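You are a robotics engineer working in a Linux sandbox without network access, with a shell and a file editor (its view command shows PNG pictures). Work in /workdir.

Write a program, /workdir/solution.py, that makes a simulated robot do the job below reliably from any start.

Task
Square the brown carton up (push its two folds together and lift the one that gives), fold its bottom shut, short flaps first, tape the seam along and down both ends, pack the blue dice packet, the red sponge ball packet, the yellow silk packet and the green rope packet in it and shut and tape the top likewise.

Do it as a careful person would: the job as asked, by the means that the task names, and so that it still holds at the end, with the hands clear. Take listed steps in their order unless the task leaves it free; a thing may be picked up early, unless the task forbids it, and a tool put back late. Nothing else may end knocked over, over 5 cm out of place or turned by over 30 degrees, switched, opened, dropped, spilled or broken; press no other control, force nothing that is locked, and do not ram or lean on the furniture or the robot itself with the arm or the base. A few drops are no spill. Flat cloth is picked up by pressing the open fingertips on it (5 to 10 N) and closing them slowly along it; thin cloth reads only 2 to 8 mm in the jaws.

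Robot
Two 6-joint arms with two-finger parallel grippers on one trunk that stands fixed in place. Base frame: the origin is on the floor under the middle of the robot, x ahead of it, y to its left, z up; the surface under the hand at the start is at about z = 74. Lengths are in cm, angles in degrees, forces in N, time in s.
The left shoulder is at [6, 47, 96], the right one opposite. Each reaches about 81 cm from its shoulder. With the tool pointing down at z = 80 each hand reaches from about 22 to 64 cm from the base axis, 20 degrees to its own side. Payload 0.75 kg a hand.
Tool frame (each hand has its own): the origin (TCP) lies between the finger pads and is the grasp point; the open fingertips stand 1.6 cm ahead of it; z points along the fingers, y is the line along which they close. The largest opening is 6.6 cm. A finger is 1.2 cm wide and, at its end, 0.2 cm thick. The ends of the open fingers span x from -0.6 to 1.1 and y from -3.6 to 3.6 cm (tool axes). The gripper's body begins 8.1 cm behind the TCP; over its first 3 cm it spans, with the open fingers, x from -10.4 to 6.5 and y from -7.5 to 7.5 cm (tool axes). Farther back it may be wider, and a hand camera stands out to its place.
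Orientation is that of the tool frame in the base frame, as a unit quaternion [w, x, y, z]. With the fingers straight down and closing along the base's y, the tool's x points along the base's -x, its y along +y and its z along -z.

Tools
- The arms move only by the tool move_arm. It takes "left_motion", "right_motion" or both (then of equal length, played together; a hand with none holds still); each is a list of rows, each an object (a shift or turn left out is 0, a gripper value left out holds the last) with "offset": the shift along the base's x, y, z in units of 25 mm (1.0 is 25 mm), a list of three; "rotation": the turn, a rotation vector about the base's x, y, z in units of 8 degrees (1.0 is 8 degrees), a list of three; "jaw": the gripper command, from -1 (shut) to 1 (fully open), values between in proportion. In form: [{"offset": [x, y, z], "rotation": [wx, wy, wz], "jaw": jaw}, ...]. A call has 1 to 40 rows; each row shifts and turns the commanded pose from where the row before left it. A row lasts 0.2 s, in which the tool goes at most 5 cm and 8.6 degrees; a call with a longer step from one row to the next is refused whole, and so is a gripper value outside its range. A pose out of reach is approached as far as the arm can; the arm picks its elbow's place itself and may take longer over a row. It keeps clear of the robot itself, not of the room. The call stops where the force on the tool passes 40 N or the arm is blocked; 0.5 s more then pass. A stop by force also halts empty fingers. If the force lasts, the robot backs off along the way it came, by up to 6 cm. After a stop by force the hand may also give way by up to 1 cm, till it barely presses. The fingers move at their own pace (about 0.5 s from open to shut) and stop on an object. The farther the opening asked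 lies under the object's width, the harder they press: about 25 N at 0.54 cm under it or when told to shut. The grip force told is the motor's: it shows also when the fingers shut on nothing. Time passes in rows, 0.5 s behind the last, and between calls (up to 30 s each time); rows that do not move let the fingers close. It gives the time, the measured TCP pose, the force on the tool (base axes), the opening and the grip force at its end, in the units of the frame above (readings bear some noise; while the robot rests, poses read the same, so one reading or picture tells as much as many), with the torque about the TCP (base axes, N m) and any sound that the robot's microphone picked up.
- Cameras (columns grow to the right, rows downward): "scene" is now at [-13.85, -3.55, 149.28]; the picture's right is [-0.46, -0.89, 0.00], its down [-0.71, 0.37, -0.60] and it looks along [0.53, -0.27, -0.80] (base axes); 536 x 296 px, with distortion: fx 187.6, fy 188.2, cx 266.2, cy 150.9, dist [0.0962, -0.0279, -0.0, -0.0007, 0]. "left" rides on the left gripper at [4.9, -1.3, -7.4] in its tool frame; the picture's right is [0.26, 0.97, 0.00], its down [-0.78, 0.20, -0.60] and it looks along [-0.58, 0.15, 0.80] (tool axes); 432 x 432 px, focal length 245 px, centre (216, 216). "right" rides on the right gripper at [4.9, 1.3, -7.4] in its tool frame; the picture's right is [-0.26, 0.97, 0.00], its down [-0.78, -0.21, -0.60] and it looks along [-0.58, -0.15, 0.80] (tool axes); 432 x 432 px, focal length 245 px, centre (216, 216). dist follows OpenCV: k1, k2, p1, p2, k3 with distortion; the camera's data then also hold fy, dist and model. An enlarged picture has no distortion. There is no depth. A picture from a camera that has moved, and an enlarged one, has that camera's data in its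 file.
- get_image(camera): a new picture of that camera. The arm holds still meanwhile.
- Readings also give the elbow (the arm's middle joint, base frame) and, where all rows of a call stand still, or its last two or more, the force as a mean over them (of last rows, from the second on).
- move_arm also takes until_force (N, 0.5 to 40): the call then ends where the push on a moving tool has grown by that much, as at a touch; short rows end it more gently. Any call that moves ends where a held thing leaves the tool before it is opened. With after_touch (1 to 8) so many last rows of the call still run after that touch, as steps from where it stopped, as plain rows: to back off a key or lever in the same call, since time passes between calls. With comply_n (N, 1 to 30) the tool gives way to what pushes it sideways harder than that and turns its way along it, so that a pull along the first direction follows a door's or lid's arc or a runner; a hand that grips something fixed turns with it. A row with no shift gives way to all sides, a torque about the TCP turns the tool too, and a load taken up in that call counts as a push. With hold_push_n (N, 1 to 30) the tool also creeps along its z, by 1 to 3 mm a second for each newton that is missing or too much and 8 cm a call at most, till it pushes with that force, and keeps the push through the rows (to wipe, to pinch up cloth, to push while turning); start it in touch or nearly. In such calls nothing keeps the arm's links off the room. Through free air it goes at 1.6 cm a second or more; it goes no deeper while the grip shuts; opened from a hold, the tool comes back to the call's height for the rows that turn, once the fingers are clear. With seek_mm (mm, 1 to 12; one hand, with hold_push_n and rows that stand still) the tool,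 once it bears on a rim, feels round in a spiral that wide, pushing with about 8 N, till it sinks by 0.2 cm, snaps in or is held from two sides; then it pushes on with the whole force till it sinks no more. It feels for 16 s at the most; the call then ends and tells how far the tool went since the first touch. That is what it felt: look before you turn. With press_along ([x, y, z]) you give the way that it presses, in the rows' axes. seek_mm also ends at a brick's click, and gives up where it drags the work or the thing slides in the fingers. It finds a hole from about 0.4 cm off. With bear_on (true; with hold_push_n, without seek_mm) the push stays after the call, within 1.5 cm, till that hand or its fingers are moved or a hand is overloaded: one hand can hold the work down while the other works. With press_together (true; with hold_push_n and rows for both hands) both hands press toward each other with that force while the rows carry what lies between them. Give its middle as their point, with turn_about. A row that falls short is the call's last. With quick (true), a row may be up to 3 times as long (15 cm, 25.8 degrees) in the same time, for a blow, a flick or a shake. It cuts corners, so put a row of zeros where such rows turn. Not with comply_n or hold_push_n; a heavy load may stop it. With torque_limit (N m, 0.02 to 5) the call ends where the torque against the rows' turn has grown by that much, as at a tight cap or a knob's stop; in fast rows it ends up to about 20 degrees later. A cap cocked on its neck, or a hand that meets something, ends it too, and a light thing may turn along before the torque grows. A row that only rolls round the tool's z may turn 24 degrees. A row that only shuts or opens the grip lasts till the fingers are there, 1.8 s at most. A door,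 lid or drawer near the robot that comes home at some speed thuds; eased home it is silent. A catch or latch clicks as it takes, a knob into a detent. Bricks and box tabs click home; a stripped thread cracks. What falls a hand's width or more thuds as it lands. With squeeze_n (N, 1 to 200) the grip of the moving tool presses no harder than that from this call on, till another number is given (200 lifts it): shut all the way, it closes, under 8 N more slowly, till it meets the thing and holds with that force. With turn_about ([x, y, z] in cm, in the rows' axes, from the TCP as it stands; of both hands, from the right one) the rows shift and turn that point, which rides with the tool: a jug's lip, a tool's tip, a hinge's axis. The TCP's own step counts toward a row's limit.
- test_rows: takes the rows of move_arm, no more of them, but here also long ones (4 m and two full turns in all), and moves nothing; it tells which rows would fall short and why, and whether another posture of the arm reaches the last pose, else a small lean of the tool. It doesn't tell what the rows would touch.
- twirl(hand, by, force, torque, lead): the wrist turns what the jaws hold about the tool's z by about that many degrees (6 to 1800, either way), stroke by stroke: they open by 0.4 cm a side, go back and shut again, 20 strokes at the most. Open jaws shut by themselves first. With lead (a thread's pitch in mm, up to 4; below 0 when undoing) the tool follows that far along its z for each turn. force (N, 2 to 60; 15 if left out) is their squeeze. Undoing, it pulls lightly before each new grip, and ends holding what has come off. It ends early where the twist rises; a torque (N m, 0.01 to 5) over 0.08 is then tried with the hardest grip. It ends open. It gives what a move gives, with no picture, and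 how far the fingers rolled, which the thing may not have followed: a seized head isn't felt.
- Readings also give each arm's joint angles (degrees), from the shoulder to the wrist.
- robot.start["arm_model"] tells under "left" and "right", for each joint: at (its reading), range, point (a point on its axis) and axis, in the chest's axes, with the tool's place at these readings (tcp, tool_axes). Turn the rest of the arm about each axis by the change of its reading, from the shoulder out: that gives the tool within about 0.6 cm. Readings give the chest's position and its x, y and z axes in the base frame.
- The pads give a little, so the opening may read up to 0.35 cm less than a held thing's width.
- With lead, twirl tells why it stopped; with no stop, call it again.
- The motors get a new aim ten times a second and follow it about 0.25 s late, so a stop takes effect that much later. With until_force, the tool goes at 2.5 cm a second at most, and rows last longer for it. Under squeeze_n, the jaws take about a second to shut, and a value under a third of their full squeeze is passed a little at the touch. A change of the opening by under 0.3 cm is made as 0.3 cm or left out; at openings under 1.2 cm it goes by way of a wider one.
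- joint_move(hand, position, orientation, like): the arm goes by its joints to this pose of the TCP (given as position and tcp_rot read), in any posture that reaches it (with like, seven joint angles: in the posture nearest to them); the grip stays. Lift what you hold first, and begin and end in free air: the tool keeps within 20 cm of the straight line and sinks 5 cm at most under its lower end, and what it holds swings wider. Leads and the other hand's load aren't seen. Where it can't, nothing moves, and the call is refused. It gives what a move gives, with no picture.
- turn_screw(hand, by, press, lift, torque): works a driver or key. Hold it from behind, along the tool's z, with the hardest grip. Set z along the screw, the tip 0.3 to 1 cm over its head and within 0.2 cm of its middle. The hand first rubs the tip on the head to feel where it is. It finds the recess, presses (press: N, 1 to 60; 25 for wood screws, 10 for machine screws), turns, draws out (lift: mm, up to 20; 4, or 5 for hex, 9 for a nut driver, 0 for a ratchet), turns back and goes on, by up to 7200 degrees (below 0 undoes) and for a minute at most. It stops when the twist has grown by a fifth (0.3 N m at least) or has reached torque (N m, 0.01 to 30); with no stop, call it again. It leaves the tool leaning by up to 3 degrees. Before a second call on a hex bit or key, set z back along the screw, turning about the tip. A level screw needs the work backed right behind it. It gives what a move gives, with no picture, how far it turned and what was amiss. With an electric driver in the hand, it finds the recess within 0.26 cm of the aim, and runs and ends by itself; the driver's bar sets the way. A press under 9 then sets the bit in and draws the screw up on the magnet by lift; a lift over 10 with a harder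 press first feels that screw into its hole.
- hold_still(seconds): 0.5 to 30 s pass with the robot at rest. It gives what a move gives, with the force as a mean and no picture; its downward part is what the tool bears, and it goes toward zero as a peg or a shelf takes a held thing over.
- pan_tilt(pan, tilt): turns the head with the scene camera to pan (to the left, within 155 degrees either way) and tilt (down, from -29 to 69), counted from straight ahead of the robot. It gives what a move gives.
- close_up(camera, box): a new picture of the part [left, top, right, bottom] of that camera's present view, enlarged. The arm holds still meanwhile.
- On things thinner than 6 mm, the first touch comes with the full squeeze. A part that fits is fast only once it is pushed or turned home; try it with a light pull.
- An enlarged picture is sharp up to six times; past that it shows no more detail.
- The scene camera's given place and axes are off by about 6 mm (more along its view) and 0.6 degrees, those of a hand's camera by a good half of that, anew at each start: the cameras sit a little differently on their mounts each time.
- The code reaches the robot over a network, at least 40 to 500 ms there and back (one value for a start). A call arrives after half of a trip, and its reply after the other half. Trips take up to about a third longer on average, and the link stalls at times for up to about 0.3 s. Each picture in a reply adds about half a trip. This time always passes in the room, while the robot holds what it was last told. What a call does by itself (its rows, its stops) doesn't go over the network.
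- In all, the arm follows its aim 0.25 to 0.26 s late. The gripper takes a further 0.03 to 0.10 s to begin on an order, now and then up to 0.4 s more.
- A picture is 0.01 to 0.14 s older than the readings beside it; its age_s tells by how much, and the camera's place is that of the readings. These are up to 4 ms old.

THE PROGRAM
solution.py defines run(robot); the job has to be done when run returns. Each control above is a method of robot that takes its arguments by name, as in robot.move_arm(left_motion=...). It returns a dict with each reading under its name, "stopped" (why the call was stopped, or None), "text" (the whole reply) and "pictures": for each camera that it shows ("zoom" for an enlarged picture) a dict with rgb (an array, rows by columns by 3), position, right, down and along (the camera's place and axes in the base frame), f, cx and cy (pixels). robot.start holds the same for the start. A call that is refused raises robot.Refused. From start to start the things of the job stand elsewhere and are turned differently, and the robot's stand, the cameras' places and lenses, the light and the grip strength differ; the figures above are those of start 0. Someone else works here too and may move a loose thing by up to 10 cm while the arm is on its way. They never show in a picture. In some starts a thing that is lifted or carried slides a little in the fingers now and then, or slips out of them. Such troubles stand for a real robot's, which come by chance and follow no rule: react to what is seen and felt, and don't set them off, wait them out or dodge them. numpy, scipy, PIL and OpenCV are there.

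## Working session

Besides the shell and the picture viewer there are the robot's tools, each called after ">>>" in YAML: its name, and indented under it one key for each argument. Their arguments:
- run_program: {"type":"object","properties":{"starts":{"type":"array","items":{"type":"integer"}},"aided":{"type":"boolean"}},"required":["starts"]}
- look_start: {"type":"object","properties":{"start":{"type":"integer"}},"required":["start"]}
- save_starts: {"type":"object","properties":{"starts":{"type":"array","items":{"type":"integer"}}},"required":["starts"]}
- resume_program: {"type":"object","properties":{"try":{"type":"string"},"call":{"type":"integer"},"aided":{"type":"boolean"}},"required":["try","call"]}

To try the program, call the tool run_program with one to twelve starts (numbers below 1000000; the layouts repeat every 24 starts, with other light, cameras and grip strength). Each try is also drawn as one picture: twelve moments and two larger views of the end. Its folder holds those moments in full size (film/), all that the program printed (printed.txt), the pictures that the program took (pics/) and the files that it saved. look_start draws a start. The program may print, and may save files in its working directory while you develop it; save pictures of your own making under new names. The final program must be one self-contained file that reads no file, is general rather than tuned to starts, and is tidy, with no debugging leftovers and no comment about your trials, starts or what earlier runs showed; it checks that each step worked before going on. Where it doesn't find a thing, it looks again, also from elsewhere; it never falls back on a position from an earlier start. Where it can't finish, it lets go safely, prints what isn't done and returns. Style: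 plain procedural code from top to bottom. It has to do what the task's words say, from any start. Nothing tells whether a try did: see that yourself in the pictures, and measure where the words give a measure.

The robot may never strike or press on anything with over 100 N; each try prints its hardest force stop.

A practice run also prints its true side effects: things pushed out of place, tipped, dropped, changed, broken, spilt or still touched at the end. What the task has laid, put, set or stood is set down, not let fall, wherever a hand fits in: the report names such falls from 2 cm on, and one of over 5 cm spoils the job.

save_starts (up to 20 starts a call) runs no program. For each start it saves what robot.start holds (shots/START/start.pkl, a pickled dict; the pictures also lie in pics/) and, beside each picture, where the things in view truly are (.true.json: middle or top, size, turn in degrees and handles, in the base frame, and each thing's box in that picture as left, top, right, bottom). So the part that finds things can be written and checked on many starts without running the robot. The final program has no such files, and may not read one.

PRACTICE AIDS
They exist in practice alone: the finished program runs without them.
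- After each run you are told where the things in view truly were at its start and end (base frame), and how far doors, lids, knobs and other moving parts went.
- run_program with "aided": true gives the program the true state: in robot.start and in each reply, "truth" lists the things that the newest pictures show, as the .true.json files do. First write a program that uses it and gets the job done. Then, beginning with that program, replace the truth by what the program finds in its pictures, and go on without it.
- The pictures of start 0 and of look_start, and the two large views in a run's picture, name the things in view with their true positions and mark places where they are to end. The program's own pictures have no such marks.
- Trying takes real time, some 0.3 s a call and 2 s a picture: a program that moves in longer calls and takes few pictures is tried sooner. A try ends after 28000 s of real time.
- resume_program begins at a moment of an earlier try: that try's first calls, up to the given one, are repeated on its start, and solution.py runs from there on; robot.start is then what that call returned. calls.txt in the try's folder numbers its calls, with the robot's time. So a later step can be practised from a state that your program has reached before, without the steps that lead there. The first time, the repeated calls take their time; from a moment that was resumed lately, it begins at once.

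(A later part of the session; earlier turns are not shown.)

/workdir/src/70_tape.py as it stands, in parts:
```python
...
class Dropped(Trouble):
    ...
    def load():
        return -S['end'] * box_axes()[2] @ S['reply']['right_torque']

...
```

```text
truly, at the end (base frame, cm): brown carton middle [33.7, -25.5, 79.2], turned 94.0 degrees; blue dice packet middle [61.8, 18.2, 76.0], turned 80.0 degrees; brown carton inside top [41.3, -25.0, 74.8], turned 94.0 degrees; red sponge ball packet middle [54.3, 14.3, 76.5], turned 74.0 degrees; yellow silk packet middle [36.4, -3.5, 75.2], turned 124.0 degrees; green rope packet middle [37.6, -19.8, 76.4], turned -85.0 degrees; brown carton left top flap middle [42.0, -35.8, 87.7], turned to 0.4 degrees (shut 90.0, open 0.0); brown carton front top flap middle [32.0, -25.6, 87.7], turned to -25.7 degrees (shut 90.0, open 0.0); brown carton left wall middle [42.0, -35.9, 79.2], turned to 87.6 degrees (shut 90.0, open 0.0); brown carton left bottom flap middle [41.6, -32.1, 74.7], turned to 91.3 degrees (shut 90.0, open 0.0); brown carton back top flap middle [50.9, -23.8, 87.6], turned to -30.1 degrees (shut 90.0, open 0.0); brown carton front bottom flap middle [37.5, -25.2, 74.2], turned to 89.9 degrees (shut 90.0, open 0.0); red tape gun middle [54.7, -47.1, 76.9], turned 22.0 degrees; brown carton back wall middle [49.0, -23.9, 79.3], turned to 92.4 degrees (shut 90.0, open 0.0); brown carton right top flap middle [40.6, -13.5, 87.7], turned to -0.2 degrees (shut 90.0, open 0.0); brown carton back bottom flap middle [45.2, -24.2, 74.2], turned to 90.0 degrees (shut 90.0, open 0.0)
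truly, parts that move: brown carton left bottom flap turns from 90 (shut) to 0 (open) degrees: 0 at the start, -0.2 to 172 on the way, 91.3 at the end; brown carton front bottom flap turns from 90 (shut) to 0 (open) degrees: 0 at the start, -1.9 to 90.5 on the way, 89.9 at the end; brown carton left wall turns from 90 (shut) to 0 (open) degrees: 2 at the start, 2 to 135 on the way, 87.6 at the end; brown carton back bottom flap turns from 90 (shut) to 0 (open) degrees: 0 at the start, -3.3 to 90.5 on the way, 90 at the end; brown carton back wall turns from 90 (shut) to 0 (open) degrees: 178 at the start, 45 to 178 on the way, 92.4 at the end; brown carton left top flap turns from 90 (shut) to 0 (open) degrees: 0 at the start, -0.2 to 0.4 on the way, 0.4 at the end; brown carton front top flap turns from 90 (shut) to 0 (open) degrees: 0 at the start, -62 to 4.2 on the way, -25.7 at the end; brown carton back top flap turns from 90 (shut) to 0 (open) degrees: 0 at the start, -60.6 to 8.6 on the way, -30.1 at the end

start 12: the program ran to its end; ended at 2355 s after 1286 calls; force stops 3, the hardest at 40 N; side effects: post carton front top is still touched; picture: runs/146_start12/film.png
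truly, at the start (base frame, cm): blue dice packet middle [40.1, 4.6, 76.0], turned -84.0 degrees; brown carton inside top [47.4, -20.3, 81.8], turned -102.0 degrees; red sponge ball packet middle [46.3, 10.5, 76.5], turned -89.0 degrees; yellow silk packet middle [53.2, 5.8, 75.8], turned -85.0 degrees; green rope packet middle [59.1, 10.1, 76.3], turned -90.0 degrees; brown carton front bottom flap middle [43.0, -19.3, 74.2], turned to 0.0 degrees (shut 90.0, open 0.0); brown carton left bottom flap middle [44.1, -16.0, 74.8], turned to 0.0 degrees (shut 90.0, open 0.0); brown carton back bottom flap middle [40.0, -34.0, 75.1], turned to 0.0 degrees (shut 90.0, open 0.0); brown carton left wall middle [52.4, -17.7, 74.8], turned to 2.0 degrees (shut 90.0, open 0.0); brown carton back wall middle [48.7, -35.8, 75.1], turned to 178.0 degrees (shut 90.0, open 0.0); brown carton left top flap middle [60.8, -19.5, 74.8], turned to 0.0 degrees (shut 90.0, open 0.0); brown carton front top flap middle [60.4, -23.0, 74.2], turned to 0.0 degrees (shut 90.0, open 0.0); brown carton back top flap middle [57.4, -37.6, 75.1], turned to 0.0 degrees (shut 90.0, open 0.0)
truly, at the end (base frame, cm): brown carton middle [44.4, -9.0, 79.2], turned -13.0 degrees; brown carton inside top [42.7, -16.5, 74.8], turned -13.0 degrees; green rope packet middle [36.4, -18.4, 76.4], turned 168.0 degrees; brown carton front top flap middle [43.6, -12.7, 84.3], turned to 90.3 degrees (shut 90.0, open 0.0); brown carton back top flap middle [42.0, -20.3, 84.4], turned to 88.8 degrees (shut 90.0, open 0.0); brown carton left top flap middle [35.6, -14.8, 83.9], turned to 90.1 degrees (shut 90.0, open 0.0); brown carton front bottom flap middle [43.6, -12.7, 74.2], turned to 90.0 degrees (shut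 90.0, open 0.0); brown carton back wall middle [41.1, -24.0, 79.2], turned to 90.7 degrees (shut 90.0, open 0.0); brown carton back bottom flap middle [42.0, -20.3, 74.2], turned to 90.0 degrees (shut 90.0, open 0.0); brown carton left wall middle [31.9, -14.0, 79.2], turned to 89.3 degrees (shut 90.0, open 0.0); stock tray middle [49.1, 8.4, 74.6], turned -90.0 degrees; red tape gun middle [50.0, -60.9, 78.9], turned -14.0 degrees; carton leaflet middle [84.9, -21.2, 87.3], turned -90.0 degrees
truly, parts that move: brown carton front bottom flap turns from 90 (shut) to 0 (open) degrees: 0 at the start, -1.9 to 90.5 on the way, 90 at the end; brown carton left bottom flap turns from 90 (shut) to 0 (open) degrees: 0 at the start, 0 to 168.1 on the way, 89.7 at the end; brown carton back bottom flap turns from 90 (shut) to 0 (open) degrees: 0 at the start, -7.4 to 90.5 on the way, 90 at the end; brown carton left wall turns from 90 (shut) to 0 (open) degrees: 2 at the start, 2 to 135 on the way, 89.3 at the end; brown carton back wall turns from 90 (shut) to 0 (open) degrees: 178 at the start, 45 to 178 on the way, 90.7 at the end; brown carton left top flap turns from 90 (shut) to 0 (open) degrees: 0 at the start, -0.5 to 134.4 on the way, 90.1 at the end; brown carton front top flap turns from 90 (shut) to 0 (open) degrees: 0 at the start, -52.9 to 90.4 on the way, 90.3 at the end; brown carton back top flap turns from 90 (shut) to 0 (open) degrees: 0 at the start, -62 to 90.5 on the way, 88.8 at the end

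start 13: the program ran to its end; ended at 1997 s after 990 calls; force stops 0; side effects: none; picture: runs/146_start13/film.png
truly, at the start (base frame, cm): brown carton middle [39.6, -15.5, 74.2], turned -116.0 degrees; blue dice packet middle [47.8, 17.9, 76.0], turned 108.0 degrees; brown carton inside top [35.6, -13.6, 81.8], turned -116.0 degrees; red sponge ball packet middle [42.9, 11.0, 76.5], turned 103.0 degrees; yellow silk packet middle [35.2, 14.1, 75.8], turned 107.0 degrees; green rope packet middle [30.2, 8.7, 76.3], turned 102.0 degrees; stock tray middle [39.2, 13.1, 74.6], turned 105.0 degrees; brown carton left wall middle [41.1, -12.4, 74.8], turned to 2.0 degrees (shut 90.0, open 0.0); brown carton back wall middle [33.0, -29.0, 75.1], turned to 178.0 degrees (shut 90.0, open 0.0); brown carton front bottom flap middle [31.6, -11.6, 74.2], turned to 0.0 degrees (shut 90.0, open 0.0); brown carton left bottom flap middle [33.5, -8.6, 74.8], turned to 0.0 degrees (shut 90.0, open 0.0); brown carton front top flap middle [47.5, -19.5, 74.2], turned to 0.0 degrees (shut 90.0, open 0.0); brown carton left top flap middle [48.7, -16.1, 74.8], turned to 0.0 degrees (shut 90.0, open 0.0); brown carton back bottom flap middle [25.0, -25.1, 75.1], turned to 0.0 degrees (shut 90.0, open 0.0); brown carton back top flap middle [40.9, -32.9, 75.1], turned to 0.0 degrees (shut 90.0, open 0.0); red tape gun middle [48.1, -45.7, 76.9], turned 9.0 degrees
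truly, at the end (base frame, cm): brown carton middle [35.1, -28.1, 79.2], turned 94.0 degrees; blue dice packet middle [47.8, 17.9, 76.0], turned 108.0 degrees; brown carton inside top [42.8, -27.6, 74.8], turned 94.0 degrees; red sponge ball packet middle [42.9, 11.0, 76.5], turned 103.0 degrees; yellow silk packet middle [38.5, -7.1, 75.2], turned 122.0 degrees; green rope packet middle [38.8, -22.2, 76.4], turned -85.0 degrees; brown carton left top flap middle [43.5, -38.8, 87.7], turned to -0.0 degrees (shut 90.0, open 0.0); brown carton front top flap middle [33.5, -28.2, 87.8], turned to -24.0 degrees (shut 90.0, open 0.0); brown carton left wall middle [43.5, -38.8, 79.2], turned to 89.9 degrees (shut 90.0, open 0.0); red tape gun middle [48.2, -52.4, 76.9], turned 14.0 degrees; brown carton left bottom flap middle [43.2, -35.0, 74.6], turned to 90.8 degrees (shut 90.0, open 0.0); brown carton back top flap middle [52.2, -27.0, 87.7], turned to -27.7 degrees (shut 90.0, open 0.0); brown carton front bottom flap middle [38.9, -27.9, 74.2], turned to 90.4 degrees (shut 90.0, open 0.0); brown carton right top flap middle [42.0, -16.5, 87.7], turned to 0.0 degrees (shut 90.0, open 0.0); brown carton back wall middle [50.4, -27.1, 79.2], turned to 90.1 degrees (shut 90.0, open 0.0); red t-shirt middle [59.4, 42.7, 79.0], its own corners (two of the hem, then the upper outer ends) [[55.1, 32.8, 74.6], [56.9, 36.0, 74.5], [63.4, 33.0, 77.4], [61.9, 33.0, 74.8]], the middle of its top edge [61.6, 48.5, 82.3], 12% lying open
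truly, parts that move: brown carton left wall turns from 90 (shut) to 0 (open) degrees: 2 at the start, 2 to 135 on the way, 89.9 at the end; brown carton back wall turns from 90 (shut) to 0 (open) degrees: 178 at the start, 45 to 178 on the way, 90.1 at the end; brown carton front bottom flap turns from 90 (shut) to 0 (open) degrees: 0 at the start, -2 to 91.2 on the way, 90.4 at the end; brown carton left bottom flap turns from 90 (shut) to 0 (open) degrees: 0 at the start, 0 to 166.3 on the way, 90.8 at the end; brown carton front top flap turns from 90 (shut) to 0 (open) degrees: 0 at the start, -58.1 to 5 on the way, -24 at the end; brown carton left top flap turns from 90 (shut) to 0 (open) degrees: 0 at the start, 0 to 0 on the way, -0 at the end; brown carton back bottom flap turns from 90 (shut) to 0 (open) degrees: 0 at the start, -5.6 to 91.1 on the way, 90.3 at the end; brown carton back top flap turns from 90 (shut) to 0 (open) degrees: 0 at the start, -56.1 to 10.4 on the way, -27.7 at the end

start 15: the program ran to its end; ended at 2097 s after 1164 calls; force stops 0; side effects: none; picture: runs/146_start15/film.png
truly, at the start (base frame, cm): blue dice packet middle [34.6, 15.5, 76.0], turned -94.0 degrees; brown carton inside top [40.4, -18.8, 81.8], turned 16.0 degrees; red sponge ball packet middle [41.8, 20.2, 76.5], turned -99.0 degrees; yellow silk packet middle [47.7, 14.4, 75.8], turned -95.0 degrees; green rope packet middle [54.3, 17.6, 76.3], turned -100.0 degrees; brown carton left bottom flap middle [38.1, -23.6, 74.8], turned to 0.0 degrees (shut 90.0, open 0.0); brown carton front bottom flap middle [41.5, -23.0, 74.2], turned to 0.0 degrees (shut 90.0, open 0.0); brown carton left wall middle [35.8, -15.4, 74.8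], turned to 2.0 degrees (shut 90.0, open 0.0); brown carton left top flap middle [33.5, -7.2, 74.8], turned to 0.0 degrees (shut 90.0, open 0.0); brown carton back bottom flap middle [56.0, -19.0, 75.1], turned to 0.0 degrees (shut 90.0, open 0.0); brown carton front top flap middle [36.8, -5.9, 74.2], turned to 0.0 degrees (shut 90.0, open 0.0); brown carton back wall middle [53.6, -10.4, 75.1], turned to 178.0 degrees (shut 90.0, open 0.0); brown carton back top flap middle [51.2, -1.9, 75.1], turned to 0.0 degrees (shut 90.0, open 0.0); red tape gun middle [48.3, -48.2, 76.9], turned 16.0 degrees; stock tray middle [44.4, 16.8, 74.6], turned -97.0 degrees
truly, at the end (base frame, cm): brown carton middle [39.6, -23.8, 79.2], turned 167.0 degrees; green rope packet middle [35.3, -18.4, 76.4], turned 168.0 degrees; red tape gun middle [48.4, -48.6, 76.9], turned 10.0 degrees; brown carton front top flap middle [40.5, -20.1, 84.3], turned to 90.1 degrees (shut 90.0, open 0.0); brown carton right top flap middle [34.1, -14.6, 83.9], turned to 90.0 degrees (shut 90.0, open 0.0); brown carton left top flap middle [48.4, -18.1, 83.9], turned to 90.0 degrees (shut 90.0, open 0.0)
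truly, parts that move: brown carton left bottom flap turns from 90 (shut) to 0 (open) degrees: 0 at the start, 0 to 168.6 on the way, 89.7 at the end; brown carton front bottom flap turns from 90 (shut) to 0 (open) degrees: 0 at the start, -2.6 to 91 on the way, 90 at the end; brown carton left wall turns from 90 (shut) to 0 (open) degrees: 2 at the start, 2 to 135 on the way, 89 at the end; brown carton left top flap turns from 90 (shut) to 0 (open) degrees: 0 at the start, 0 to 146.5 on the way, 90 at the end; brown carton back bottom flap turns from 90 (shut) to 0 (open) degrees: 0 at the start, -9 to 91 on the way, 90 at the end; brown carton front top flap turns from 90 (shut) to 0 (open) degrees: 0 at the start, -56.3 to 90.5 on the way, 90.1 at the end; brown carton back wall turns from 90 (shut) to 0 (open) degrees: 178 at the start, 45 to 178 on the way, 91 at the end; brown carton back top flap turns from 90 (shut) to 0 (open) degrees: 0 at the start, -56.9 to 90.4 on the way, 90.3 at the end

start 22: the program ran to its end; ended at 2000 s after 1115 calls; force stops 0; side effects: none; picture: runs/146_start22/film.png
truly, at the start (base frame, cm): brown carton middle [38.0, -12.0, 74.2], turned -90.0 degrees; blue dice packet middle [29.5, 15.0, 76.0], turned -87.0 degrees; brown carton inside top [33.5, -12.0, 81.8], turned -90.0 degrees; red sponge ball packet middle [36.0, 20.5, 76.5], turned -92.0 degrees; yellow silk packet middle [42.6, 15.5, 75.8], turned -88.0 degrees; green rope packet middle [48.8, 19.5, 76.3], turned -93.0 degrees; stock tray middle [39.0, 17.5, 74.6], turned -90.0 degrees; brown carton left bottom flap middle [29.5, -8.5, 74.8], turned to 0.0 degrees (shut 90.0, open 0.0); brown carton left wall middle [38.0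, -8.5, 74.8], turned to 2.0 degrees (shut 90.0, open 0.0); brown carton front bottom flap middle [29.1, -12.0, 74.2], turned to 0.0 degrees (shut 90.0, open 0.0); brown carton back bottom flap middle [29.1, -27.0, 75.1], turned to 0.0 degrees (shut 90.0, open 0.0); brown carton back wall middle [38.0, -27.0, 75.1], turned to 178.0 degrees (shut 90.0, open 0.0); brown carton left top flap middle [46.5, -8.5, 74.8], turned to 0.0 degrees (shut 90.0, open 0.0); brown carton front top flap middle [46.9, -12.0, 74.2], turned to 0.0 degrees (shut 90.0, open 0.0); brown carton back top flap middle [46.9, -27.0, 75.1], turned to 0.0 degrees (shut 90.0, open 0.0); red t-shirt middle [59.4, 42.7, 79.0], its own corners (two of the hem, then the upper outer ends) [[55.1, 32.8, 74.6], [56.9, 36.0, 74.5], [63.4, 33.0, 77.4], [61.9, 33.0, 74.8]], the middle of its top edge [61.6, 48.5, 82.3], 12% lying open
truly, at the end (base frame, cm): brown carton middle [40.0, -23.5, 79.2], turned 168.0 degrees; brown carton inside top [41.6, -16.0, 74.8], turned 168.0 degrees; green rope packet middle [35.9, -18.7, 76.4], turned 170.0 degrees; red tape gun middle [46.2, -48.4, 76.9], turned 4.0 degrees; brown carton front top flap middle [40.8, -19.7, 84.3], turned to 89.9 degrees (shut 90.0, open 0.0); red t-shirt middle [59.4, 42.7, 79.0], its own corners (two of the hem, then the upper outer ends) [[55.1, 32.8, 74.6], [56.9, 36.0, 74.5], [63.4, 33.0, 77.4], [61.9, 33.0, 74.8]], the middle of its top edge [61.6, 48.5, 82.3], 12% lying open; brown carton right top flap middle [34.3, -14.4, 83.9], turned to 90.0 degrees (shut 90.0, open 0.0); washing basket middle [60.0, 43.0, 78.2], turned -180.0 degrees; brown carton left top flap middle [48.7, -17.5, 83.9], turned to 90.1 degrees (shut 90.0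, open 0.0)
truly, parts that move: brown carton left bottom flap turns from 90 (shut) to 0 (open) degrees: 0 at the start, 0 to 171 on the way, 89.7 at the end; brown carton left wall turns from 90 (shut) to 0 (open) degrees: 2 at the start, 2 to 135 on the way, 89.3 at the end; brown carton front bottom flap turns from 90 (shut) to 0 (open) degrees: 0 at the start, -2 to 90.6 on the way, 90 at the end; brown carton back bottom flap turns from 90 (shut) to 0 (open) degrees: 0 at the start, -2.1 to 90.6 on the way, 90 at the end; brown carton back wall turns from 90 (shut) to 0 (open) degrees: 178 at the start, 45 to 178 on the way, 90.7 at the end; brown carton left top flap turns from 90 (shut) to 0 (open) degrees: 0 at the start, 0 to 146.5 on the way, 90.1 at the end; brown carton front top flap turns from 90 (shut) to 0 (open) degrees: 0 at the start, -61.1 to 90.3 on the way, 89.9 at the end; brown carton back top flap turns from 90 (shut) to 0 (open) degrees: 0 at the start, -51.9 to 90.3 on the way, 90.3 at the end

start 23: the program ran to its end; ended at 1979 s after 1073 calls; force stops 1, the hardest at 41 N; side effects: none; picture: runs/146_start23/film.png
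truly, at the start (base frame, cm): brown carton middle [41.7, -7.6, 74.2], turned -88.0 degrees; blue dice packet middle [35.8, 16.3, 76.0], turned -88.0 degrees; brown carton inside top [37.2, -7.8, 81.8], turned -88.0 degrees; red sponge ball packet middle [42.4, 21.7, 76.5], turned -93.0 degrees; yellow silk packet middle [48.9, 16.6, 75.8], turned -89.0 degrees; green rope packet middle [55.2, 20.5, 76.3], turned -94.0 degrees; brown carton front bottom flap middle [32.8, -8.0, 74.2], turned to 0.0 degrees (shut 90.0, open 0.0); brown carton left bottom flap middle [33.1, -4.5, 74.8], turned to 0.0 degrees (shut 90.0, open 0.0); brown carton back bottom flap middle [33.4, -23.0, 75.1], turned to 0.0 degrees (shut 90.0, open 0.0); brown carton left wall middle [41.6, -4.1, 74.8], turned to 2.0 degrees (shut 90.0, open 0.0); stock tray middle [45.4, 18.6, 74.6], turned -91.0 degrees; brown carton back wall middle [42.3, -22.6, 75.1], turned to 178.0 degrees (shut 90.0, open 0.0); brown carton left top flap middle [50.0, -3.8, 74.8], turned to 0.0 degrees (shut 90.0, open 0.0); brown carton front top flap middle [50.6, -7.3, 74.2], turned to 0.0 degrees (shut 90.0, open 0.0); brown carton back top flap middle [51.2, -22.2, 75.1], turned to 0.0 degrees (shut 90.0, open 0.0); red tape gun middle [49.0, -40.8, 76.9], turned 22.0 degrees
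truly, at the end (base frame, cm): brown carton middle [42.5, -6.7, 79.2], turned 169.0 degrees; blue dice packet middle [48.8, -4.9, 76.2], turned -9.0 degrees; yellow silk packet middle [48.7, 0.3, 76.0], turned -7.0 degrees; green rope packet middle [38.0, -3.5, 76.4], turned 169.0 degrees; red tape gun middle [48.8, -43.7, 76.9], turned 26.0 degrees; red t-shirt middle [64.4, 47.6, 79.0], its own corners (two of the hem, then the upper outer ends) [[60.1, 37.8, 74.6], [61.9, 41.0, 74.5], [68.4, 38.0, 77.4], [66.9, 38.0, 74.8]], the middle of its top edge [66.6, 53.4, 82.3], 12% lying open
truly, parts that move: brown carton front bottom flap turns from 90 (shut) to 0 (open) degrees: 0 at the start, -2 to 90.9 on the way, 89.3 at the end; brown carton left bottom flap turns from 90 (shut) to 0 (open) degrees: 0 at the start, 0 to 171.5 on the way, 89.6 at the end; brown carton back bottom flap turns from 90 (shut) to 0 (open) degrees: 0 at the start, -3.9 to 90.8 on the way, 88.9 at the end; brown carton left wall turns from 90 (shut) to 0 (open) degrees: 2 at the start, 2 to 135 on the way, 90.6 at the end; brown carton back wall turns from 90 (shut) to 0 (open) degrees: 178 at the start, 45 to 178 on the way, 89.4 at the end; brown carton left top flap turns from 90 (shut) to 0 (open) degrees: 0 at the start, -0.1 to 146.6 on the way, 76.1 at the end; brown carton front top flap turns from 90 (shut) to 0 (open) degrees: 0 at the start, -59.9 to 14 on the way, -3.6 at the end; brown carton back top flap turns from 90 (shut) to 0 (open) degrees: 0 at the start, -52.7 to 8.2 on the way, -9.2 at the end

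start 17: the program ran to its end; ended at 2035 s after 1103 calls; force stops 0; side effects: none; picture: runs/146_start17/film.png
truly, at the start (base frame, cm): brown carton middle [37.8, -18.2, 74.2], turned -62.0 degrees; blue dice packet middle [51.8, 14.4, 76.0], turned 105.0 degrees; brown carton inside top [33.9, -20.3, 81.8], turned -62.0 degrees; red sponge ball packet middle [46.5, 7.7, 76.5], turned 100.0 degrees; yellow silk packet middle [39.0, 11.2, 75.8], turned 104.0 degrees; green rope packet middle [33.8, 6.0, 76.3], turned 99.0 degrees; brown carton back wall middle [45.0, -31.4, 75.1], turned to 178.0 degrees (shut 90.0, open 0.0); brown carton back bottom flap middle [37.2, -35.6, 75.1], turned to 0.0 degrees (shut 90.0, open 0.0); brown carton back top flap middle [52.8, -27.2, 75.1], turned to 0.0 degrees (shut 90.0, open 0.0); brown carton left wall middle [36.2, -15.1, 74.8], turned to 2.0 degrees (shut 90.0, open 0.0); brown carton front bottom flap middle [30.0, -22.4, 74.2], turned to 0.0 degrees (shut 90.0, open 0.0); brown carton left bottom flap middle [28.7, -19.2, 74.8], turned to 0.0 degrees (shut 90.0, open 0.0); brown carton front top flap middle [45.7, -14.0, 74.2], turned to 0.0 degrees (shut 90.0, open 0.0); brown carton left top flap middle [43.6, -11.1, 74.8], turned to 0.0 degrees (shut 90.0, open 0.0); stock tray middle [43.0, 10.0, 74.6], turned 102.0 degrees; red tape gun middle [48.3, -54.0, 76.9], turned 5.0 degrees
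truly, at the end (base frame, cm): brown carton middle [34.7, -30.9, 79.2], turned 94.0 degrees; blue dice packet middle [51.8, 14.4, 76.0], turned 105.0 degrees; red sponge ball packet middle [46.5, 7.7, 76.5], turned 100.0 degrees; yellow silk packet middle [42.1, -8.9, 75.2], turned 113.0 degrees; green rope packet middle [38.5, -25.8, 76.4], turned -85.0 degrees; brown carton left top flap middle [43.1, -41.7, 87.7], turned to -0.0 degrees (shut 90.0, open 0.0); brown carton front top flap middle [33.1, -31.0, 87.8], turned to -23.2 degrees (shut 90.0, open 0.0); brown carton left wall middle [43.1, -41.7, 79.3], turned to 91.9 degrees (shut 90.0, open 0.0); brown carton back top flap middle [51.7, -30.2, 87.7], turned to -27.2 degrees (shut 90.0, open 0.0); brown carton left bottom flap middle [43.0, -37.9, 74.7], turned to 91.7 degrees (shut 90.0, open 0.0); red tape gun middle [48.9, -53.8, 76.9], turned 3.0 degrees; brown carton right top flap middle [41.5, -19.4, 87.7], turned to 0.0 degrees (shut 90.0, open 0.0); brown carton front bottom flap middle [38.5, -30.6, 74.2], turned to 89.9 degrees (shut 90.0, open 0.0); brown carton back wall middle [50.0, -30.3, 79.3], turned to 88.1 degrees (shut 90.0, open 0.0); brown carton back bottom flap middle [46.2, -30.6, 74.2], turned to 90.0 degrees (shut 90.0, open 0.0); brown carton right wall middle [41.5, -19.4, 79.3], turned to 91.9 degrees (shut 90.0, open 0.0)
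truly, parts that move: brown carton back wall turns from 90 (shut) to 0 (open) degrees: 178 at the start, 45 to 178 on the way, 88.1 at the end; brown carton back bottom flap turns from 90 (shut) to 0 (open) degrees: 0 at the start, -7.7 to 90.5 on the way, 90 at the end; brown carton back top flap turns from 90 (shut) to 0 (open) degrees: 0 at the start, -56.8 to 7 on the way, -27.2 at the end; brown carton left wall turns from 90 (shut) to 0 (open) degrees: 2 at the start, 2 to 135 on the way, 91.9 at the end; brown carton front bottom flap turns from 90 (shut) to 0 (open) degrees: 0 at the start, -1.9 to 90.4 on the way, 89.9 at the end; brown carton left bottom flap turns from 90 (shut) to 0 (open) degrees: 0 at the start, 0 to 171.3 on the way, 91.7 at the end; brown carton front top flap turns from 90 (shut) to 0 (open) degrees: 0 at the start, -60.2 to 5.1 on the way, -23.2 at the end; brown carton left top flap turns from 90 (shut) to 0 (open) degrees: 0 at the start, 0 to 0 on the way, -0 at the end

start 20: the program ran to its end; ended at 2040 s after 1181 calls; force stops 0; side effects: none; picture: runs/146_start20/film.png
truly, at the start (base frame, cm): brown carton middle [39.4, -11.6, 74.2], turned -90.0 degrees; blue dice packet middle [30.2, 11.3, 76.0], turned -87.0 degrees; brown carton inside top [34.9, -11.7, 81.8], turned -90.0 degrees; red sponge ball packet middle [36.7, 16.8, 76.5], turned -92.0 degrees; yellow silk packet middle [43.3, 11.8, 75.8], turned -88.0 degrees; green rope packet middle [49.5, 15.8, 76.3], turned -93.0 degrees; brown carton left bottom flap middle [30.9, -8.2, 74.8], turned to 0.0 degrees (shut 90.0, open 0.0); brown carton front bottom flap middle [30.5, -11.7, 74.2], turned to 0.0 degrees (shut 90.0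, open 0.0); brown carton left wall middle [39.4, -8.1, 74.8], turned to 2.0 degrees (shut 90.0, open 0.0); brown carton back bottom flap middle [30.6, -26.7, 75.1], turned to 0.0 degrees (shut 90.0, open 0.0); brown carton left top flap middle [47.9, -8.1, 74.8], turned to 0.0 degrees (shut 90.0, open 0.0); brown carton back wall middle [39.5, -26.6, 75.1], turned to 178.0 degrees (shut 90.0, open 0.0); brown carton front top flap middle [48.3, -11.6, 74.2], turned to 0.0 degrees (shut 90.0, open 0.0); brown carton back top flap middle [48.4, -26.6, 75.1], turned to 0.0 degrees (shut 90.0, open 0.0); stock tray middle [39.7, 13.8, 74.6], turned -90.0 degrees; red tape gun middle [43.1, -48.6, 76.9], turned 13.0 degrees
truly, at the end (base frame, cm): brown carton middle [40.0, -23.9, 79.2], turned 167.0 degrees; brown carton inside top [41.7, -16.4, 74.8], turned 167.0 degrees; green rope packet middle [35.9, -18.5, 76.4], turned 168.0 degrees; red tape gun middle [43.1, -48.8, 76.9], turned 12.0 degrees; brown carton front top flap middle [40.9, -20.2, 84.3], turned to 90.3 degrees (shut 90.0, open 0.0); red t-shirt middle [59.4, 42.6, 79.0], its own corners (two of the hem, then the upper outer ends) [[55.1, 32.8, 74.6], [56.9, 36.0, 74.5], [63.4, 33.0, 77.4], [61.9, 33.0, 74.8]], the middle of its top edge [61.6, 48.4, 82.3], 12% lying open; brown carton right top flap middle [34.4, -14.7, 83.9], turned to 90.0 degrees (shut 90.0, open 0.0); washing basket middle [60.0, 43.0, 78.2], turned 180.0 degrees; brown carton left top flap middle [48.7, -18.1, 83.9], turned to 90.1 degrees (shut 90.0, open 0.0); brown carton right wall middle [30.6, -14.0, 79.2], turned to 88.7 degrees (shut 90.0, open 0.0)
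truly, parts that move: brown carton left bottom flap turns from 90 (shut) to 0 (open) degrees: 0 at the start, 0 to 172 on the way, 89.7 at the end; brown carton front bottom flap turns from 90 (shut) to 0 (open) degrees: 0 at the start, -1.9 to 91 on the way, 90 at the end; brown carton left wall turns from 90 (shut) to 0 (open) degrees: 2 at the start, 2 to 135 on the way, 88.7 at the end; brown carton back bottom flap turns from 90 (shut) to 0 (open) degrees: 0 at the start, -2.8 to 90.9 on the way, 90 at the end; brown carton left top flap turns from 90 (shut) to 0 (open) degrees: 0 at the start, -0.3 to 146.5 on the way, 90.1 at the end; brown carton back wall turns from 90 (shut) to 0 (open) degrees: 178 at the start, 45 to 178 on the way, 91.3 at the end; brown carton front top flap turns from 90 (shut) to 0 (open) degrees: 0 at the start, -59.5 to 90.5 on the way, 90.3 at the end; brown carton back top flap turns from 90 (shut) to 0 (open) degrees: 0 at the start, -55.2 to 90.4 on the way, 90.3 at the end

start 21: the program ran to its end; ended at 2088 s after 1215 calls; force stops 0; side effects: none; picture: runs/146_start21/film.png
truly, at the start (base frame, cm): brown carton middle [37.4, -4.2, 74.2], turned -88.0 degrees; blue dice packet middle [34.2, 18.6, 76.0], turned -86.0 degrees; brown carton inside top [33.0, -4.3, 81.8], turned -88.0 degrees; red sponge ball packet middle [40.6, 24.2, 76.5], turned -91.0 degrees; yellow silk packet middle [47.3, 19.4, 75.8], turned -87.0 degrees; green rope packet middle [53.5, 23.5, 76.3], turned -92.0 degrees; brown carton left bottom flap middle [28.8, -1.0, 74.8], turned to 0.0 degrees (shut 90.0, open 0.0); brown carton front bottom flap middle [28.5, -4.5, 74.2], turned to 0.0 degrees (shut 90.0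, open 0.0); stock tray middle [43.7, 21.3, 74.6], turned -89.0 degrees; brown carton left wall middle [37.3, -0.7, 74.8], turned to 2.0 degrees (shut 90.0, open 0.0); brown carton back bottom flap middle [29.1, -19.5, 75.1], turned to 0.0 degrees (shut 90.0, open 0.0); brown carton back wall middle [38.0, -19.2, 75.1], turned to 178.0 degrees (shut 90.0, open 0.0); brown carton left top flap middle [45.8, -0.4, 74.8], turned to 0.0 degrees (shut 90.0, open 0.0); brown carton front top flap middle [46.3, -3.9, 74.2], turned to 0.0 degrees (shut 90.0, open 0.0); brown carton back top flap middle [46.8, -18.8, 75.1], turned to 0.0 degrees (shut 90.0, open 0.0); red tape gun middle [44.3, -37.6, 76.9], turned 12.0 degrees
truly, at the end (base frame, cm): brown carton middle [38.6, -23.2, 79.2], turned 167.0 degrees; brown carton inside top [40.3, -15.8, 74.8], turned 167.0 degrees; green rope packet middle [34.5, -17.8, 76.4], turned 168.0 degrees; red tape gun middle [44.9, -38.9, 76.9], turned 3.0 degrees; brown carton front top flap middle [39.4, -19.5, 84.3], turned to 89.5 degrees (shut 90.0, open 0.0); red t-shirt middle [59.4, 52.6, 79.0], its own corners (two of the hem, then the upper outer ends) [[55.1, 42.8, 74.6], [56.9, 46.0, 74.5], [63.4, 43.0, 77.4], [61.9, 43.0, 74.8]], the middle of its top edge [61.6, 58.4, 82.3], 12% lying open; washing basket middle [60.0, 53.0, 78.2], turned 180.0 degrees; brown carton right top flap middle [33.0, -14.1, 83.9], turned to 90.0 degrees (shut 90.0, open 0.0); stock tray middle [43.7, 21.3, 74.6], turned -89.0 degrees; brown carton left top flap middle [47.3, -17.4, 83.9], turned to 90.1 degrees (shut 90.0, open 0.0)
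truly, parts that move: brown carton left bottom flap turns from 90 (shut) to 0 (open) degrees: 0 at the start, 0 to 171.8 on the way, 89.7 at the end; brown carton front bottom flap turns from 90 (shut) to 0 (open) degrees: 0 at the start, -2 to 91.1 on the way, 90 at the end; brown carton left wall turns from 90 (shut) to 0 (open) degrees: 2 at the start, 2 to 135 on the way, 88.9 at the end; brown carton back bottom flap turns from 90 (shut) to 0 (open) degrees: 0 at the start, -10.3 to 90.9 on the way, 90 at the end; brown carton back wall turns from 90 (shut) to 0 (open) degrees: 178 at the start, 45 to 178 on the way, 91.1 at the end; brown carton left top flap turns from 90 (shut) to 0 (open) degrees: 0 at the start, 0 to 146.5 on the way, 90.1 at the end; brown carton front top flap turns from 90 (shut) to 0 (open) degrees: 0 at the start, -64.7 to 90.4 on the way, 89.5 at the end; brown carton back top flap turns from 90 (shut) to 0 (open) degrees: 0 at the start, -57.8 to 90.3 on the way, 90.3 at the end
```

```bash
cd /workdir && python3 dev/sm.py 146 | grep -v "held thing left\|: {\|tuck2.*MOVED" | cut -c1-200 | head -90
```

```text
== 146_start2 square:87 stand:145 short:160 long:263 tape:297 flip:476 pack:532 short2:793 long2:881 tape2:941 end:1140
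   short [178] box [34. -18.2 91.6] -81 fit 0.42 err [-1.4 2.1] 52 skew 15/-9 [-2 0 -4 0] [0 0 -1 0]
   short [179] box [33.9 -18.2 91.6] -81 fit 0.39 err [-1.5 2.1] 52 skew 15/-9 [-2 0 -5 1] [0 0 -1 0]
   pack [565] MOVED blue dice packet [40.9 21.2 76. ] [41.1, 26.9, 76.0] hand 8 ['pick', 'follow', 'move', 'call']
   pack [568] left sees blue [41.8 22.7 76. ] 287 err [0.7 -4.2] 10
   pack [786] MOVED green rope packet [37.9 -18.3 77.4] [37.5, -18.2, 76.4] hand 2 ['release', 'jaws', 'move', 'call']
   long2 [940] box [34.6 -19.5 84.3] -11 fit 0.31 err [-7.2 -3.7] -0 skew 1/-1 [91 89 18 53] [90 90 90 90]
   long2 [941] box [34.7 -19.4 84.3] -11 fit 0.29 err [-7.1 -3.6] 0 skew 3/-1 [91 90 19 51] [90 90 90 90]
== 146_start5 square:86 stand:203 short:218 long:377 tape:411 flip:591 pack:647 short2:916 long2:1004 tape2:1063 end:1262
   square [134] push_folds 25 None
   square [193] STOP row 5 (left hand): at 40 N call move
   short [255] box [38.1 -7.6 91.6] -86 fit 0.28 err [4.6 13.2] 54 skew 6/1 [0 -2 -5 3] [1 0 0 1]
   short [256] box [37.7 -7.4 91.6] -85 fit 0.30 err [4.2 13.5] 55 skew 8/1 [-1 -1 -9 -1] [1 0 0 1]
   pack [861] green [47.8 18.2 76.3] 95 err [0.4 -0.1] 11
== 146_start8 square:87 stand:160 short:175 long:277 tape:311 flip:491 pack:547 short2:798 long2:886 tape2:945 end:1126
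   short [193] box [38.9 -21.4 91.6] -116 fit 0.51 err [2.2 -1.1] 12 skew 2/-9 [-2 -1 -4 1] [0 -1 -1 0]
   pack [755] MOVED stock tray [39.5 16.2 75.1] [40.5, 15.9, 74.6] hand 16 ['lift', 'shift', 'move', 'call']
== 146_start11 square:86 stand:207 short:222 long:322 tape:356 flip:535 pack:591
   square [135] push_folds 25 None
   pack [825] MOVED yellow silk packet [35.4 -2.7 75.2] [40.9, -1.7, 75.2] hand 7 ['pick', 'follow', 'move', 'call']
   pack [828] right sees yellow NOT FOUND
   pack [997] TROUBLE I cannot get the yellow packet into the box
== 146_start12 square:87 stand:198 short:213 long:350 tape:384 flip:562 pack:618 short2:887 long2:975 tape2:1034
   square [188] STOP row 4 (left hand): at 40 N call move
   short [265] box [46.6 -9.3 91.6] -89 fit 0.33 err [10.8 13. ] 53 skew 18/-9 [1 1 -4 4] [0 0 1 1]
   short [266] box [46.7 -9.3 91.6] -89 fit 0.40 err [10.9 13. ] 53 skew 19/-9 [1 2 -40 4] [0 0 1 1]
   tape2 [1198] STOP row 4 (right hand): at 40 N call move
   tape2 [1200] MOVED red tape gun [64.9 -54. 88.2] [54.5, -60.6, 78.9] hand 10 ['let_gun_go', 'jaws', 'move', 'call']
   tape2 (-1,F)F
   tape2 [1267] gun !! FACE 90 [50.5 -71.2 76.9] 336 err [-1.2 -1.8] -6
   tape2 [1286] TROUBLE I cannot lay the fallen tape gun back
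== 146_start13 square:86 stand:186 short:201 long:303 tape:337 flip:514 pack:570
   short [219] box [39.2 -21.9 91.6] -111 fit 0.46 err [1.9 -1.7] 18 skew 9/-9 [0 -1 0 0] [0 0 0 0]
   pack [990] TROUBLE I cannot get the yellow packet into the box
== 146_start15 square:68 stand:183 short:198 long:299 tape:333 flip:510 pack:566 short2:817 long2:905 tape2:964 end:1164
== 146_start17 square:67 stand:277 short:292 long:395 tape:429 flip:609 pack:665
   square [165] push_folds 25 None
   short [310] box [33.5 -18.3 91.6] -81 fit 0.38 err [-4.1 2.1] 45 skew 16/-9 [-1 0 -5 0] [0 0 0 0]
   short [311] box [33.6 -18.2 91.6] -81 fit 0.40 err [-4.1 2.2] 45 skew 17/-9 [-2 1 -5 1] [0 1 0 0]
   pack [1103] TROUBLE I cannot get the yellow packet into the box
== 146_start20 square:67 stand:215 short:230 long:331 tape:365 flip:545 pack:601 short2:852 long2:940 tape2:999 end:1181
   square [100] push_folds 25 None
== 146_start21 square:86 stand:127 short:142 long:243 tape:277 flip:456 pack:512 short2:763 long2:851 tape2:910 end:1215
   tape2 (-1,F)F
== 146_start22 square:86 stand:127 short:142 long:244 tape:278 flip:460 pack:516 short2:767 long2:855 tape2:914 end:1115
   short [160] box [41.6 -19.8 91.6] -97 fit 0.43 err [4.3 1. ] 29 skew 0/-10 [1 0 2 -1] [0 0 0 0]
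== 146_start23 square:87 stand:143 short:158 long:258 tape:292 flip:472 pack:528 short2:779 long2:903
   flip [501] STOP row 2 (right hand): at 41 N call move
   long2 [933] STOP row 2 (left hand): the arm was blocked; the commanded pose is now the measured call move
   long2 [950] box [43. -9.2 84.3] -25 fit 0.26 err [0.7 -0.1] -0 skew 6/-0 [90 90 92 88] [74 80 -16 -1] TILT 83
   long2 [951] box [43.4 -9.2 84.3] -26 fit 0.29 err [1. -0.] -1 skew 2/0 [90 90 90 89] [74 80 -16 -1] TILT 83
   long2 [952] box [42.8 -8.9 84.3] -24 fit 0.26 err [0.5 0.3] 1 skew 2/0 [91 90 20 54] [74 80 -16 -1] TILT 83
   long2 [953] box [43. -9.3 84.3] -26 fit 0.36 err [0.7 -0.1] -1 skew 4/1 [92 90 -10 -14] [74 80 -16 -1] TILT 83
   long2 [954] MOVED red sponge ball packet [38. -4.2 77.7] [38.2, -4.0, 76.7] hand 15 ['let_up', 'shift', 'move', 'call']
   long2 [954] MOVED yellow silk packet [47.6 -8.7 77. ] [47.7, -8.8, 76.0] hand 18 ['let_up', 'shift', 'move', 'call']
   long2 [1007] box [46. -4.5 84.3] -29 fit 0.32 err [0.8 -0.5] -1 skew 4/0 [90 90 90 88] [75 110 -10 0] TILT 80
   long2 [1008] box [46.4 -4. 84.3] -30 fit 0.34 err [1.1 0. ] -2 skew 3/1 [90 90 89 90] [75 110 -10 0] TILT 80
   long2 [1009] box [46.3 -4. 84.3] -31 fit 0.39 err [1. 0.1] -3 skew 2/1 [92 90 31 -17] [75 110 -10 0] TILT 81
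   long2 [1010] box [46. -4.6 84.3] -29 fit 0.43 err [0.8 -0.5] -1 skew 2/1 [88 90 -6 -16] [75 110 -10 0] TILT 81
   long2 [1011] MOVED blue dice packet [48.5 -10.3 76.6] [46.5, -10.7, 76.2] hand 15 ['let_up', 'shift', 'move', 'call']
   long2 [1011] MOVED red sponge ball packet [40.7 0.4 78. ] [38.3, -0.2, 76.7] hand 11 ['let_up', 'shift', 'move', 'call']
   long2 [1011] MOVED yellow silk packet [50. -4.9 77.3] [47.8, -5.2, 76.0] hand 15 ['let_up', 'shift', 'move', 'call']
   long2 [1011] MOVED green rope packet [38.5 -6. 76.7] [36.3, -6.9, 76.4] hand 9 ['let_up', 'shift', 'move', 'call']
   long2 [1064] box [44.4 3.3 84.3] -38 fit 0.29 err [-2.6 3.1] -13 skew 1/1 [90 90 90 89] [76 100 -16 -5] TILT 70
   long2 [1065] box [44.5 3.4 84.3] -38 fit 0.34 err [-2.5 3.2] -13 skew 1/1 [90 90 91 88] [76 100 -16 -5] TILT 70
   long2 [1066] box [48.5 0.4 84.3] -42 fit 0.29 err [1.5 0.2] -17 skew 1/1 [89 89 38 -28] [76 100 -16 -5] TILT 70
   long2 [1067] box [48.7 0.3 84.3] -39 fit 0.33 err [1.7 0.1] -14 skew 1/1 [89 90 36 -30] [76 100 -16 -5] TILT 70
   long2 [1073] TROUBLE the long flaps do not lie flat
```

```bash
cd /workdir && sed -n '/ck pack/,$p' runs/146_start13/log.txt | cut -c1-140 | head -50; grep -h "sits\|lowered" runs/146_start{2,5,8,15,20,21,22,23,12}/log.txt | grep sits | awk '{printf "%s %d; ", $3,$4}'
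```

```text
[570] #### ck pack t=1195.2
[590] box [ 42.1 -27.6  84.3] -87 fit 0.96 err [-0.7  0. ] -1 skew -0/0 [ -2   0 -32 -23] [  0   0 -28 -22]
[592] blue [47.  17.8 76. ] 107 err [-0.8 -0.1] -1
[594] red [42.3 11.  76.5] 103 err [-0.6  0. ] 0
[596] yellow [34.4 14.  75.8] 106 err [-0.8 -0.1] -1
[598] green [29.6  8.7 76.3] 100 err [-0.6 -0. ] -2
[600] green [29.6  8.7 76.3] 100 err [-0.6 -0. ] -2
[602] left sees green [29.8  8.6 76.3] 282 err [-0.4 -0.1] 0
[606] left sees green [29.8  8.6 76.3] 281 err [-0.4 -0.1] -1
[618]    lowered [-0.   0.1  0.1]
[624] green [37.7 -5.7 75.7] 123 err [-0.7  0.1] 2
[625] box [ 42.1 -27.5  84.3] -87 fit 0.98 err [-0.7  0.1] -1 skew -0/0 [  0   0 -33 -22] [  0   0 -28 -22]
[627] right sees green [37.5 -5.4 75.7] 120 err [-0.9  0.4] -1
[631] right sees green [37.5 -5.4 75.7] 120 err [-0.9  0.4] -1
[642]    sits green 86.27749945545634 35920 41048
[647]    lowered [-0.  -0.1  0.1]
[652]    in box green 38.71644
[656] yellow [34.7 14.2 75.8] 106 err [-0.5  0.1] -1
[658] left sees yellow [34.5 14.5 75.8] 287 err [-0.7  0.4] 0
[662] left sees yellow [34.6 14.7 75.8] 285 err [-0.6  0.6] -2
[674]    lowered [ 0.1 -0.2  0.3]
[680] yellow [38.2 -6.6 75.2] 121 err [-0.6 -0.1] 0
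[681] box [ 42.  -27.6  84.3] -86 fit 0.97 err [-0.7  0. ] -0 skew 0/0 [  1  -1 -33 -24] [  0   0 -28 -24]
[683] right sees yellow [37.9 -6.3 75.2] 122 err [-0.9  0.2] 1
[687] right sees yellow [37.9 -6.2 75.2] 121 err [-0.9  0.3] 0
[697]    sits yellow 60.558108995403806 22095 26811
[704]    lowered [0.  0.2 0.8]
[710] yellow [38.1 -6.6 75.2] 122 err [-0.6 -0.1] 0
[711] box [ 42.  -27.6  84.3] -86 fit 0.98 err [-0.7  0. ] -0 skew 0/0 [  1  -1 -33 -25] [  0   0 -28 -24]
[713] right sees yellow [37.9 -6.3 75.2] 122 err [-0.8  0.2] 0
[717] right sees yellow [37.9 -6.2 75.2] 121 err [-0.8  0.3] -1
[727]    sits yellow 73.08873720136518 22139 28576
[734]    lowered [-0.1 -0.1  0. ]
[740] yellow [37.9 -6.8 75.2] 122 err [-0.7 -0.1] 0
[741] box [ 42.  -27.6  84.3] -86 fit 0.98 err [-0.7  0. ] -0 skew 0/0 [  1  -1 -33 -25] [  0   0 -28 -24]
[743] right sees yellow [37.7 -6.5 75.2] 122 err [-0.9  0.2] 0
[747] right sees yellow [37.8 -6.4 75.2] 122 err [-0.8  0.3] 0
[757]    sits yellow 73.58871669858958 21819 28027
[764]    lowered [-0.  -0.1  0.1]
[770] yellow [37.7 -6.9 75.2] 122 err [-0.7  0. ] 0
[771] box [ 42.  -27.6  84.3] -86 fit 0.98 err [-0.7  0. ] -0 skew 0/0 [  1  -1 -33 -25] [  0   0 -28 -24]
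[773] right sees yellow [37.5 -6.6 75.2] 122 err [-0.9  0.3] 0
[777] right sees yellow [37.6 -6.5 75.2] 121 err [-0.8  0.4] -1
[787]    sits yellow 72.97541325184054 21646 28164
[794]    lowered [-0.1 -0.1  0.1]
[800] yellow [37.5 -7.3 75.2] 122 err [-0.7 -0.1] 0
[801] box [ 42.  -27.6  84.3] -86 fit 0.98 err [-0.7  0. ] -0 skew 0/0 [  1  -1 -34 -25] [  0   0 -28 -24]
[803] right sees yellow [37.3 -6.9 75.2] 124 err [-0.9  0.3] 2
[807] right sees yellow [37.4 -6.9 75.2] 122 err [-0.8  0.3] 0
[817]    sits yellow 71.93788946776995 21822 28671
blue 84; red 87; yellow 78; green 80; blue 85; red 88; yellow 77; green 83; blue 89; red 91; yellow 81; green 86; blue 86; red 90; yellow 79; green 77; blue 92; red 93; yellow 77; green 85; blue 90; red 91; yellow 77; green 80; blue 93; red 94; yellow 83; green 88; blue 88; red 87; yellow 78; green 83; blue 89; red 87; yellow 81; green 85; 
```

```bash
cd /workdir && cat dev/off.py | head -40; cat > dev/t_sits.py <<'E'
import sys,glob,pickle
sys.path.insert(0,'/workdir/dev')
import numpy as np, cv2
exec(''.join(open(f).read() for f in sorted(glob.glob('/workdir/src/*.py'))))
def pairs(run):
    recs=[]
    for f in sorted(glob.glob(f'/workdir/runs/{run}/p*.pkl')):
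        r=pickle.load(open(f,'rb'))
        if 'in_right_view' in r['by']: recs.append(r)
    out=[]
    for a,b in zip(recs,recs[1:]):
        if 'still_sits' in b['by'] and 'still_sits' not in a['by']: out.append((a,b))
    return out
if __name__=='__main__':
    rows=[]
    for run,ks in (('146_start13',(0,1,2)),('146_start2',(0,1,3))):
        P=pairs(run)
        for k in ks:
            a,b=P[k]; rows.append(np.vstack([cv2.resize(x['pic']['rgb'],(260,260)) for x in (a,b)]))
    cv2.imwrite('/workdir/view/a.png',np.hstack(rows)[:,:,::-1])
E
python3 dev/t_sits.py; sed -n 1,45p src/20_see.py
```

```text
# offline helpers
import sys,glob,pickle,os,io
sys.path.insert(0,'/workdir/dev')
for _f in sorted(glob.glob('/workdir/src/*.py')): exec(compile(open(_f).read(),_f,'exec'))
np.set_printoptions(precision=2,suppress=True,linewidth=200)
from PIL import Image
def recs(d,**flt):
    out=[]
    for f in sorted(glob.glob(f'/workdir/runs/{d}/p[0-9]*.pkl')):
        r=pickle.load(open(f,'rb')); r['dir']=f.split('/')[-2]
        if all((v in r[k] if k=='by' else r.get(k)==v) for k,v in flt.items()): out.append(r)
    return out
def use(r):
    S['hand looks']=False; S.update(r['S']); S['reply']=r['reply']
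    return camera(r['pic'],S['lens']) if r['cam']=='scene' else hview(r)
def tile(ims,cols,out='/workdir/view/a.png',scale=1):
    h=max(i.shape[0] for i in ims); w=max(i.shape[1] for i in ims); rows=-(-len(ims)//cols)
    M=np.zeros((rows*h,cols*w,3),np.uint8)
    for k,i in enumerate(ims):
        if i.ndim==2: i=np.repeat(i[...,None],3,2)
        M[k//cols*h:k//cols*h+i.shape[0],k%cols*w:k%cols*w+i.shape[1]]=np.clip(i,0,255)
    if scale!=1: M=cv2.resize(M,None,fx=scale,fy=scale,interpolation=cv2.INTER_AREA if scale<1 else cv2.INTER_CUBIC)
    Image.fromarray(M).save(out)
def line(im,cam,P,col=(0,255,0),closed=False,k=1):
    uv=project(cam,np.array(P))*k+(k-1)/2
    cv2.polylines(im,[np.round(uv*16).astype(np.int32)],closed,col,1,cv2.LINE_AA,4)
def text(im,s,col=(255,255,0),at=(3,12)):
    cv2.putText(im,str(s),at,cv2.FONT_HERSHEY_SIMPLEX,.42,col,1,cv2.LINE_AA)

def offcal(R):
    global look_at
    keep=look_at; views=[]
    for r in R:
        h=r['tag'] if r['tag'] in HANDS else None
        if 'sight' in r['by']: h=min(HANDS,key=lambda h:abs(r['reply'][h+'_position'][2]-89))
        if h:
            cam=use(r); look_at=lambda *a:cam; views.append(sight(h))
    look_at=keep
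    return fit_errors(views)



# ---------------------------------------------------------------- finding things in pictures

# Length, width and height of each packet.
PACKETS = {'blue': (8.5, 4.2, 2.8), 'red': (7.8, 4.6, 3.8), 'yellow': (11, 3.6, 2.4), 'green': (9.5, 4, 3.4)}
TRAY_FLOOR = TABLE + 0.6


def block(x, y, z):
    return np.array([(a, b, c) for a in x for b in y for c in z], float)


def drum(x, y, radius, z):
    return np.array([vec(x, y, c) + heading(a) * radius for a in range(0, 360, 15) for c in z])


# The tape gun in its own axes: x from the handle to the roller, z along the roll's axis.
GUN_HANDLE = block((-15.35, -3.3), (-2.9, -0.7), (-1.5, 1.5))
GUN_HUB = drum(3.5, 0.75, 3.7, (2.5,))
GUN_ROLL = drum(3.5, 0.75, 5.5, (-2.4, 2.4))
GUN_PLATE = np.array([(-4, -3.1, -2.9), (-4, 2.5, -2.9), (6.1, 2.9, -2.9), (14.8, -4.7, -2.9), (14, -5.6, -2.9)])
GUN_ROLLER = vec(14.1, -5.0, 0)
GUN_TAPE = np.vstack([drum(14.1, -5.0, 1.25, (-2.4, 2.4)), block((7.6,), (4.4,), (-2.4, 2.4))])
GUN_HEIGHT = TABLE + 2.9

# How the gun can lie, by its turn about its x: hub up, plate up or on either edge. With its pitch and height then.
GUN_FACES = {0: (0, 2.9), 180: (0, 2.9), -90: (21.3, 4.9), 90: (6.5, 4.6)}


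def colours(rgb):
    """Maps of what each pixel of a picture looks like, mostly from 0 to 1."""
    logs = np.log(cv2.GaussianBlur(rgb.astype(np.float32), (0, 0), 0.7) + 4)
    r, b = logs[..., 0] - logs[..., 1], logs[..., 2] - logs[..., 1]
    light = np.log(rgb.astype(np.float32).sum(-1) + 12)

    def over(v, width=0.2):
        return np.clip(0.5 + v / width, 0, 1)

    def unprinted(v):
        return cv2.morphologyEx(v, cv2.MORPH_CLOSE, cv2.getStructuringElement(cv2.MORPH_ELLIPSE, (11, 11)))

    wood = S.get('wood', vec(0.24, -0.45))
    unlike = np.hypot(r - wood[0], b - wood[1])
    return {'blue packet': unprinted(over(b - r - 0.4)),
```

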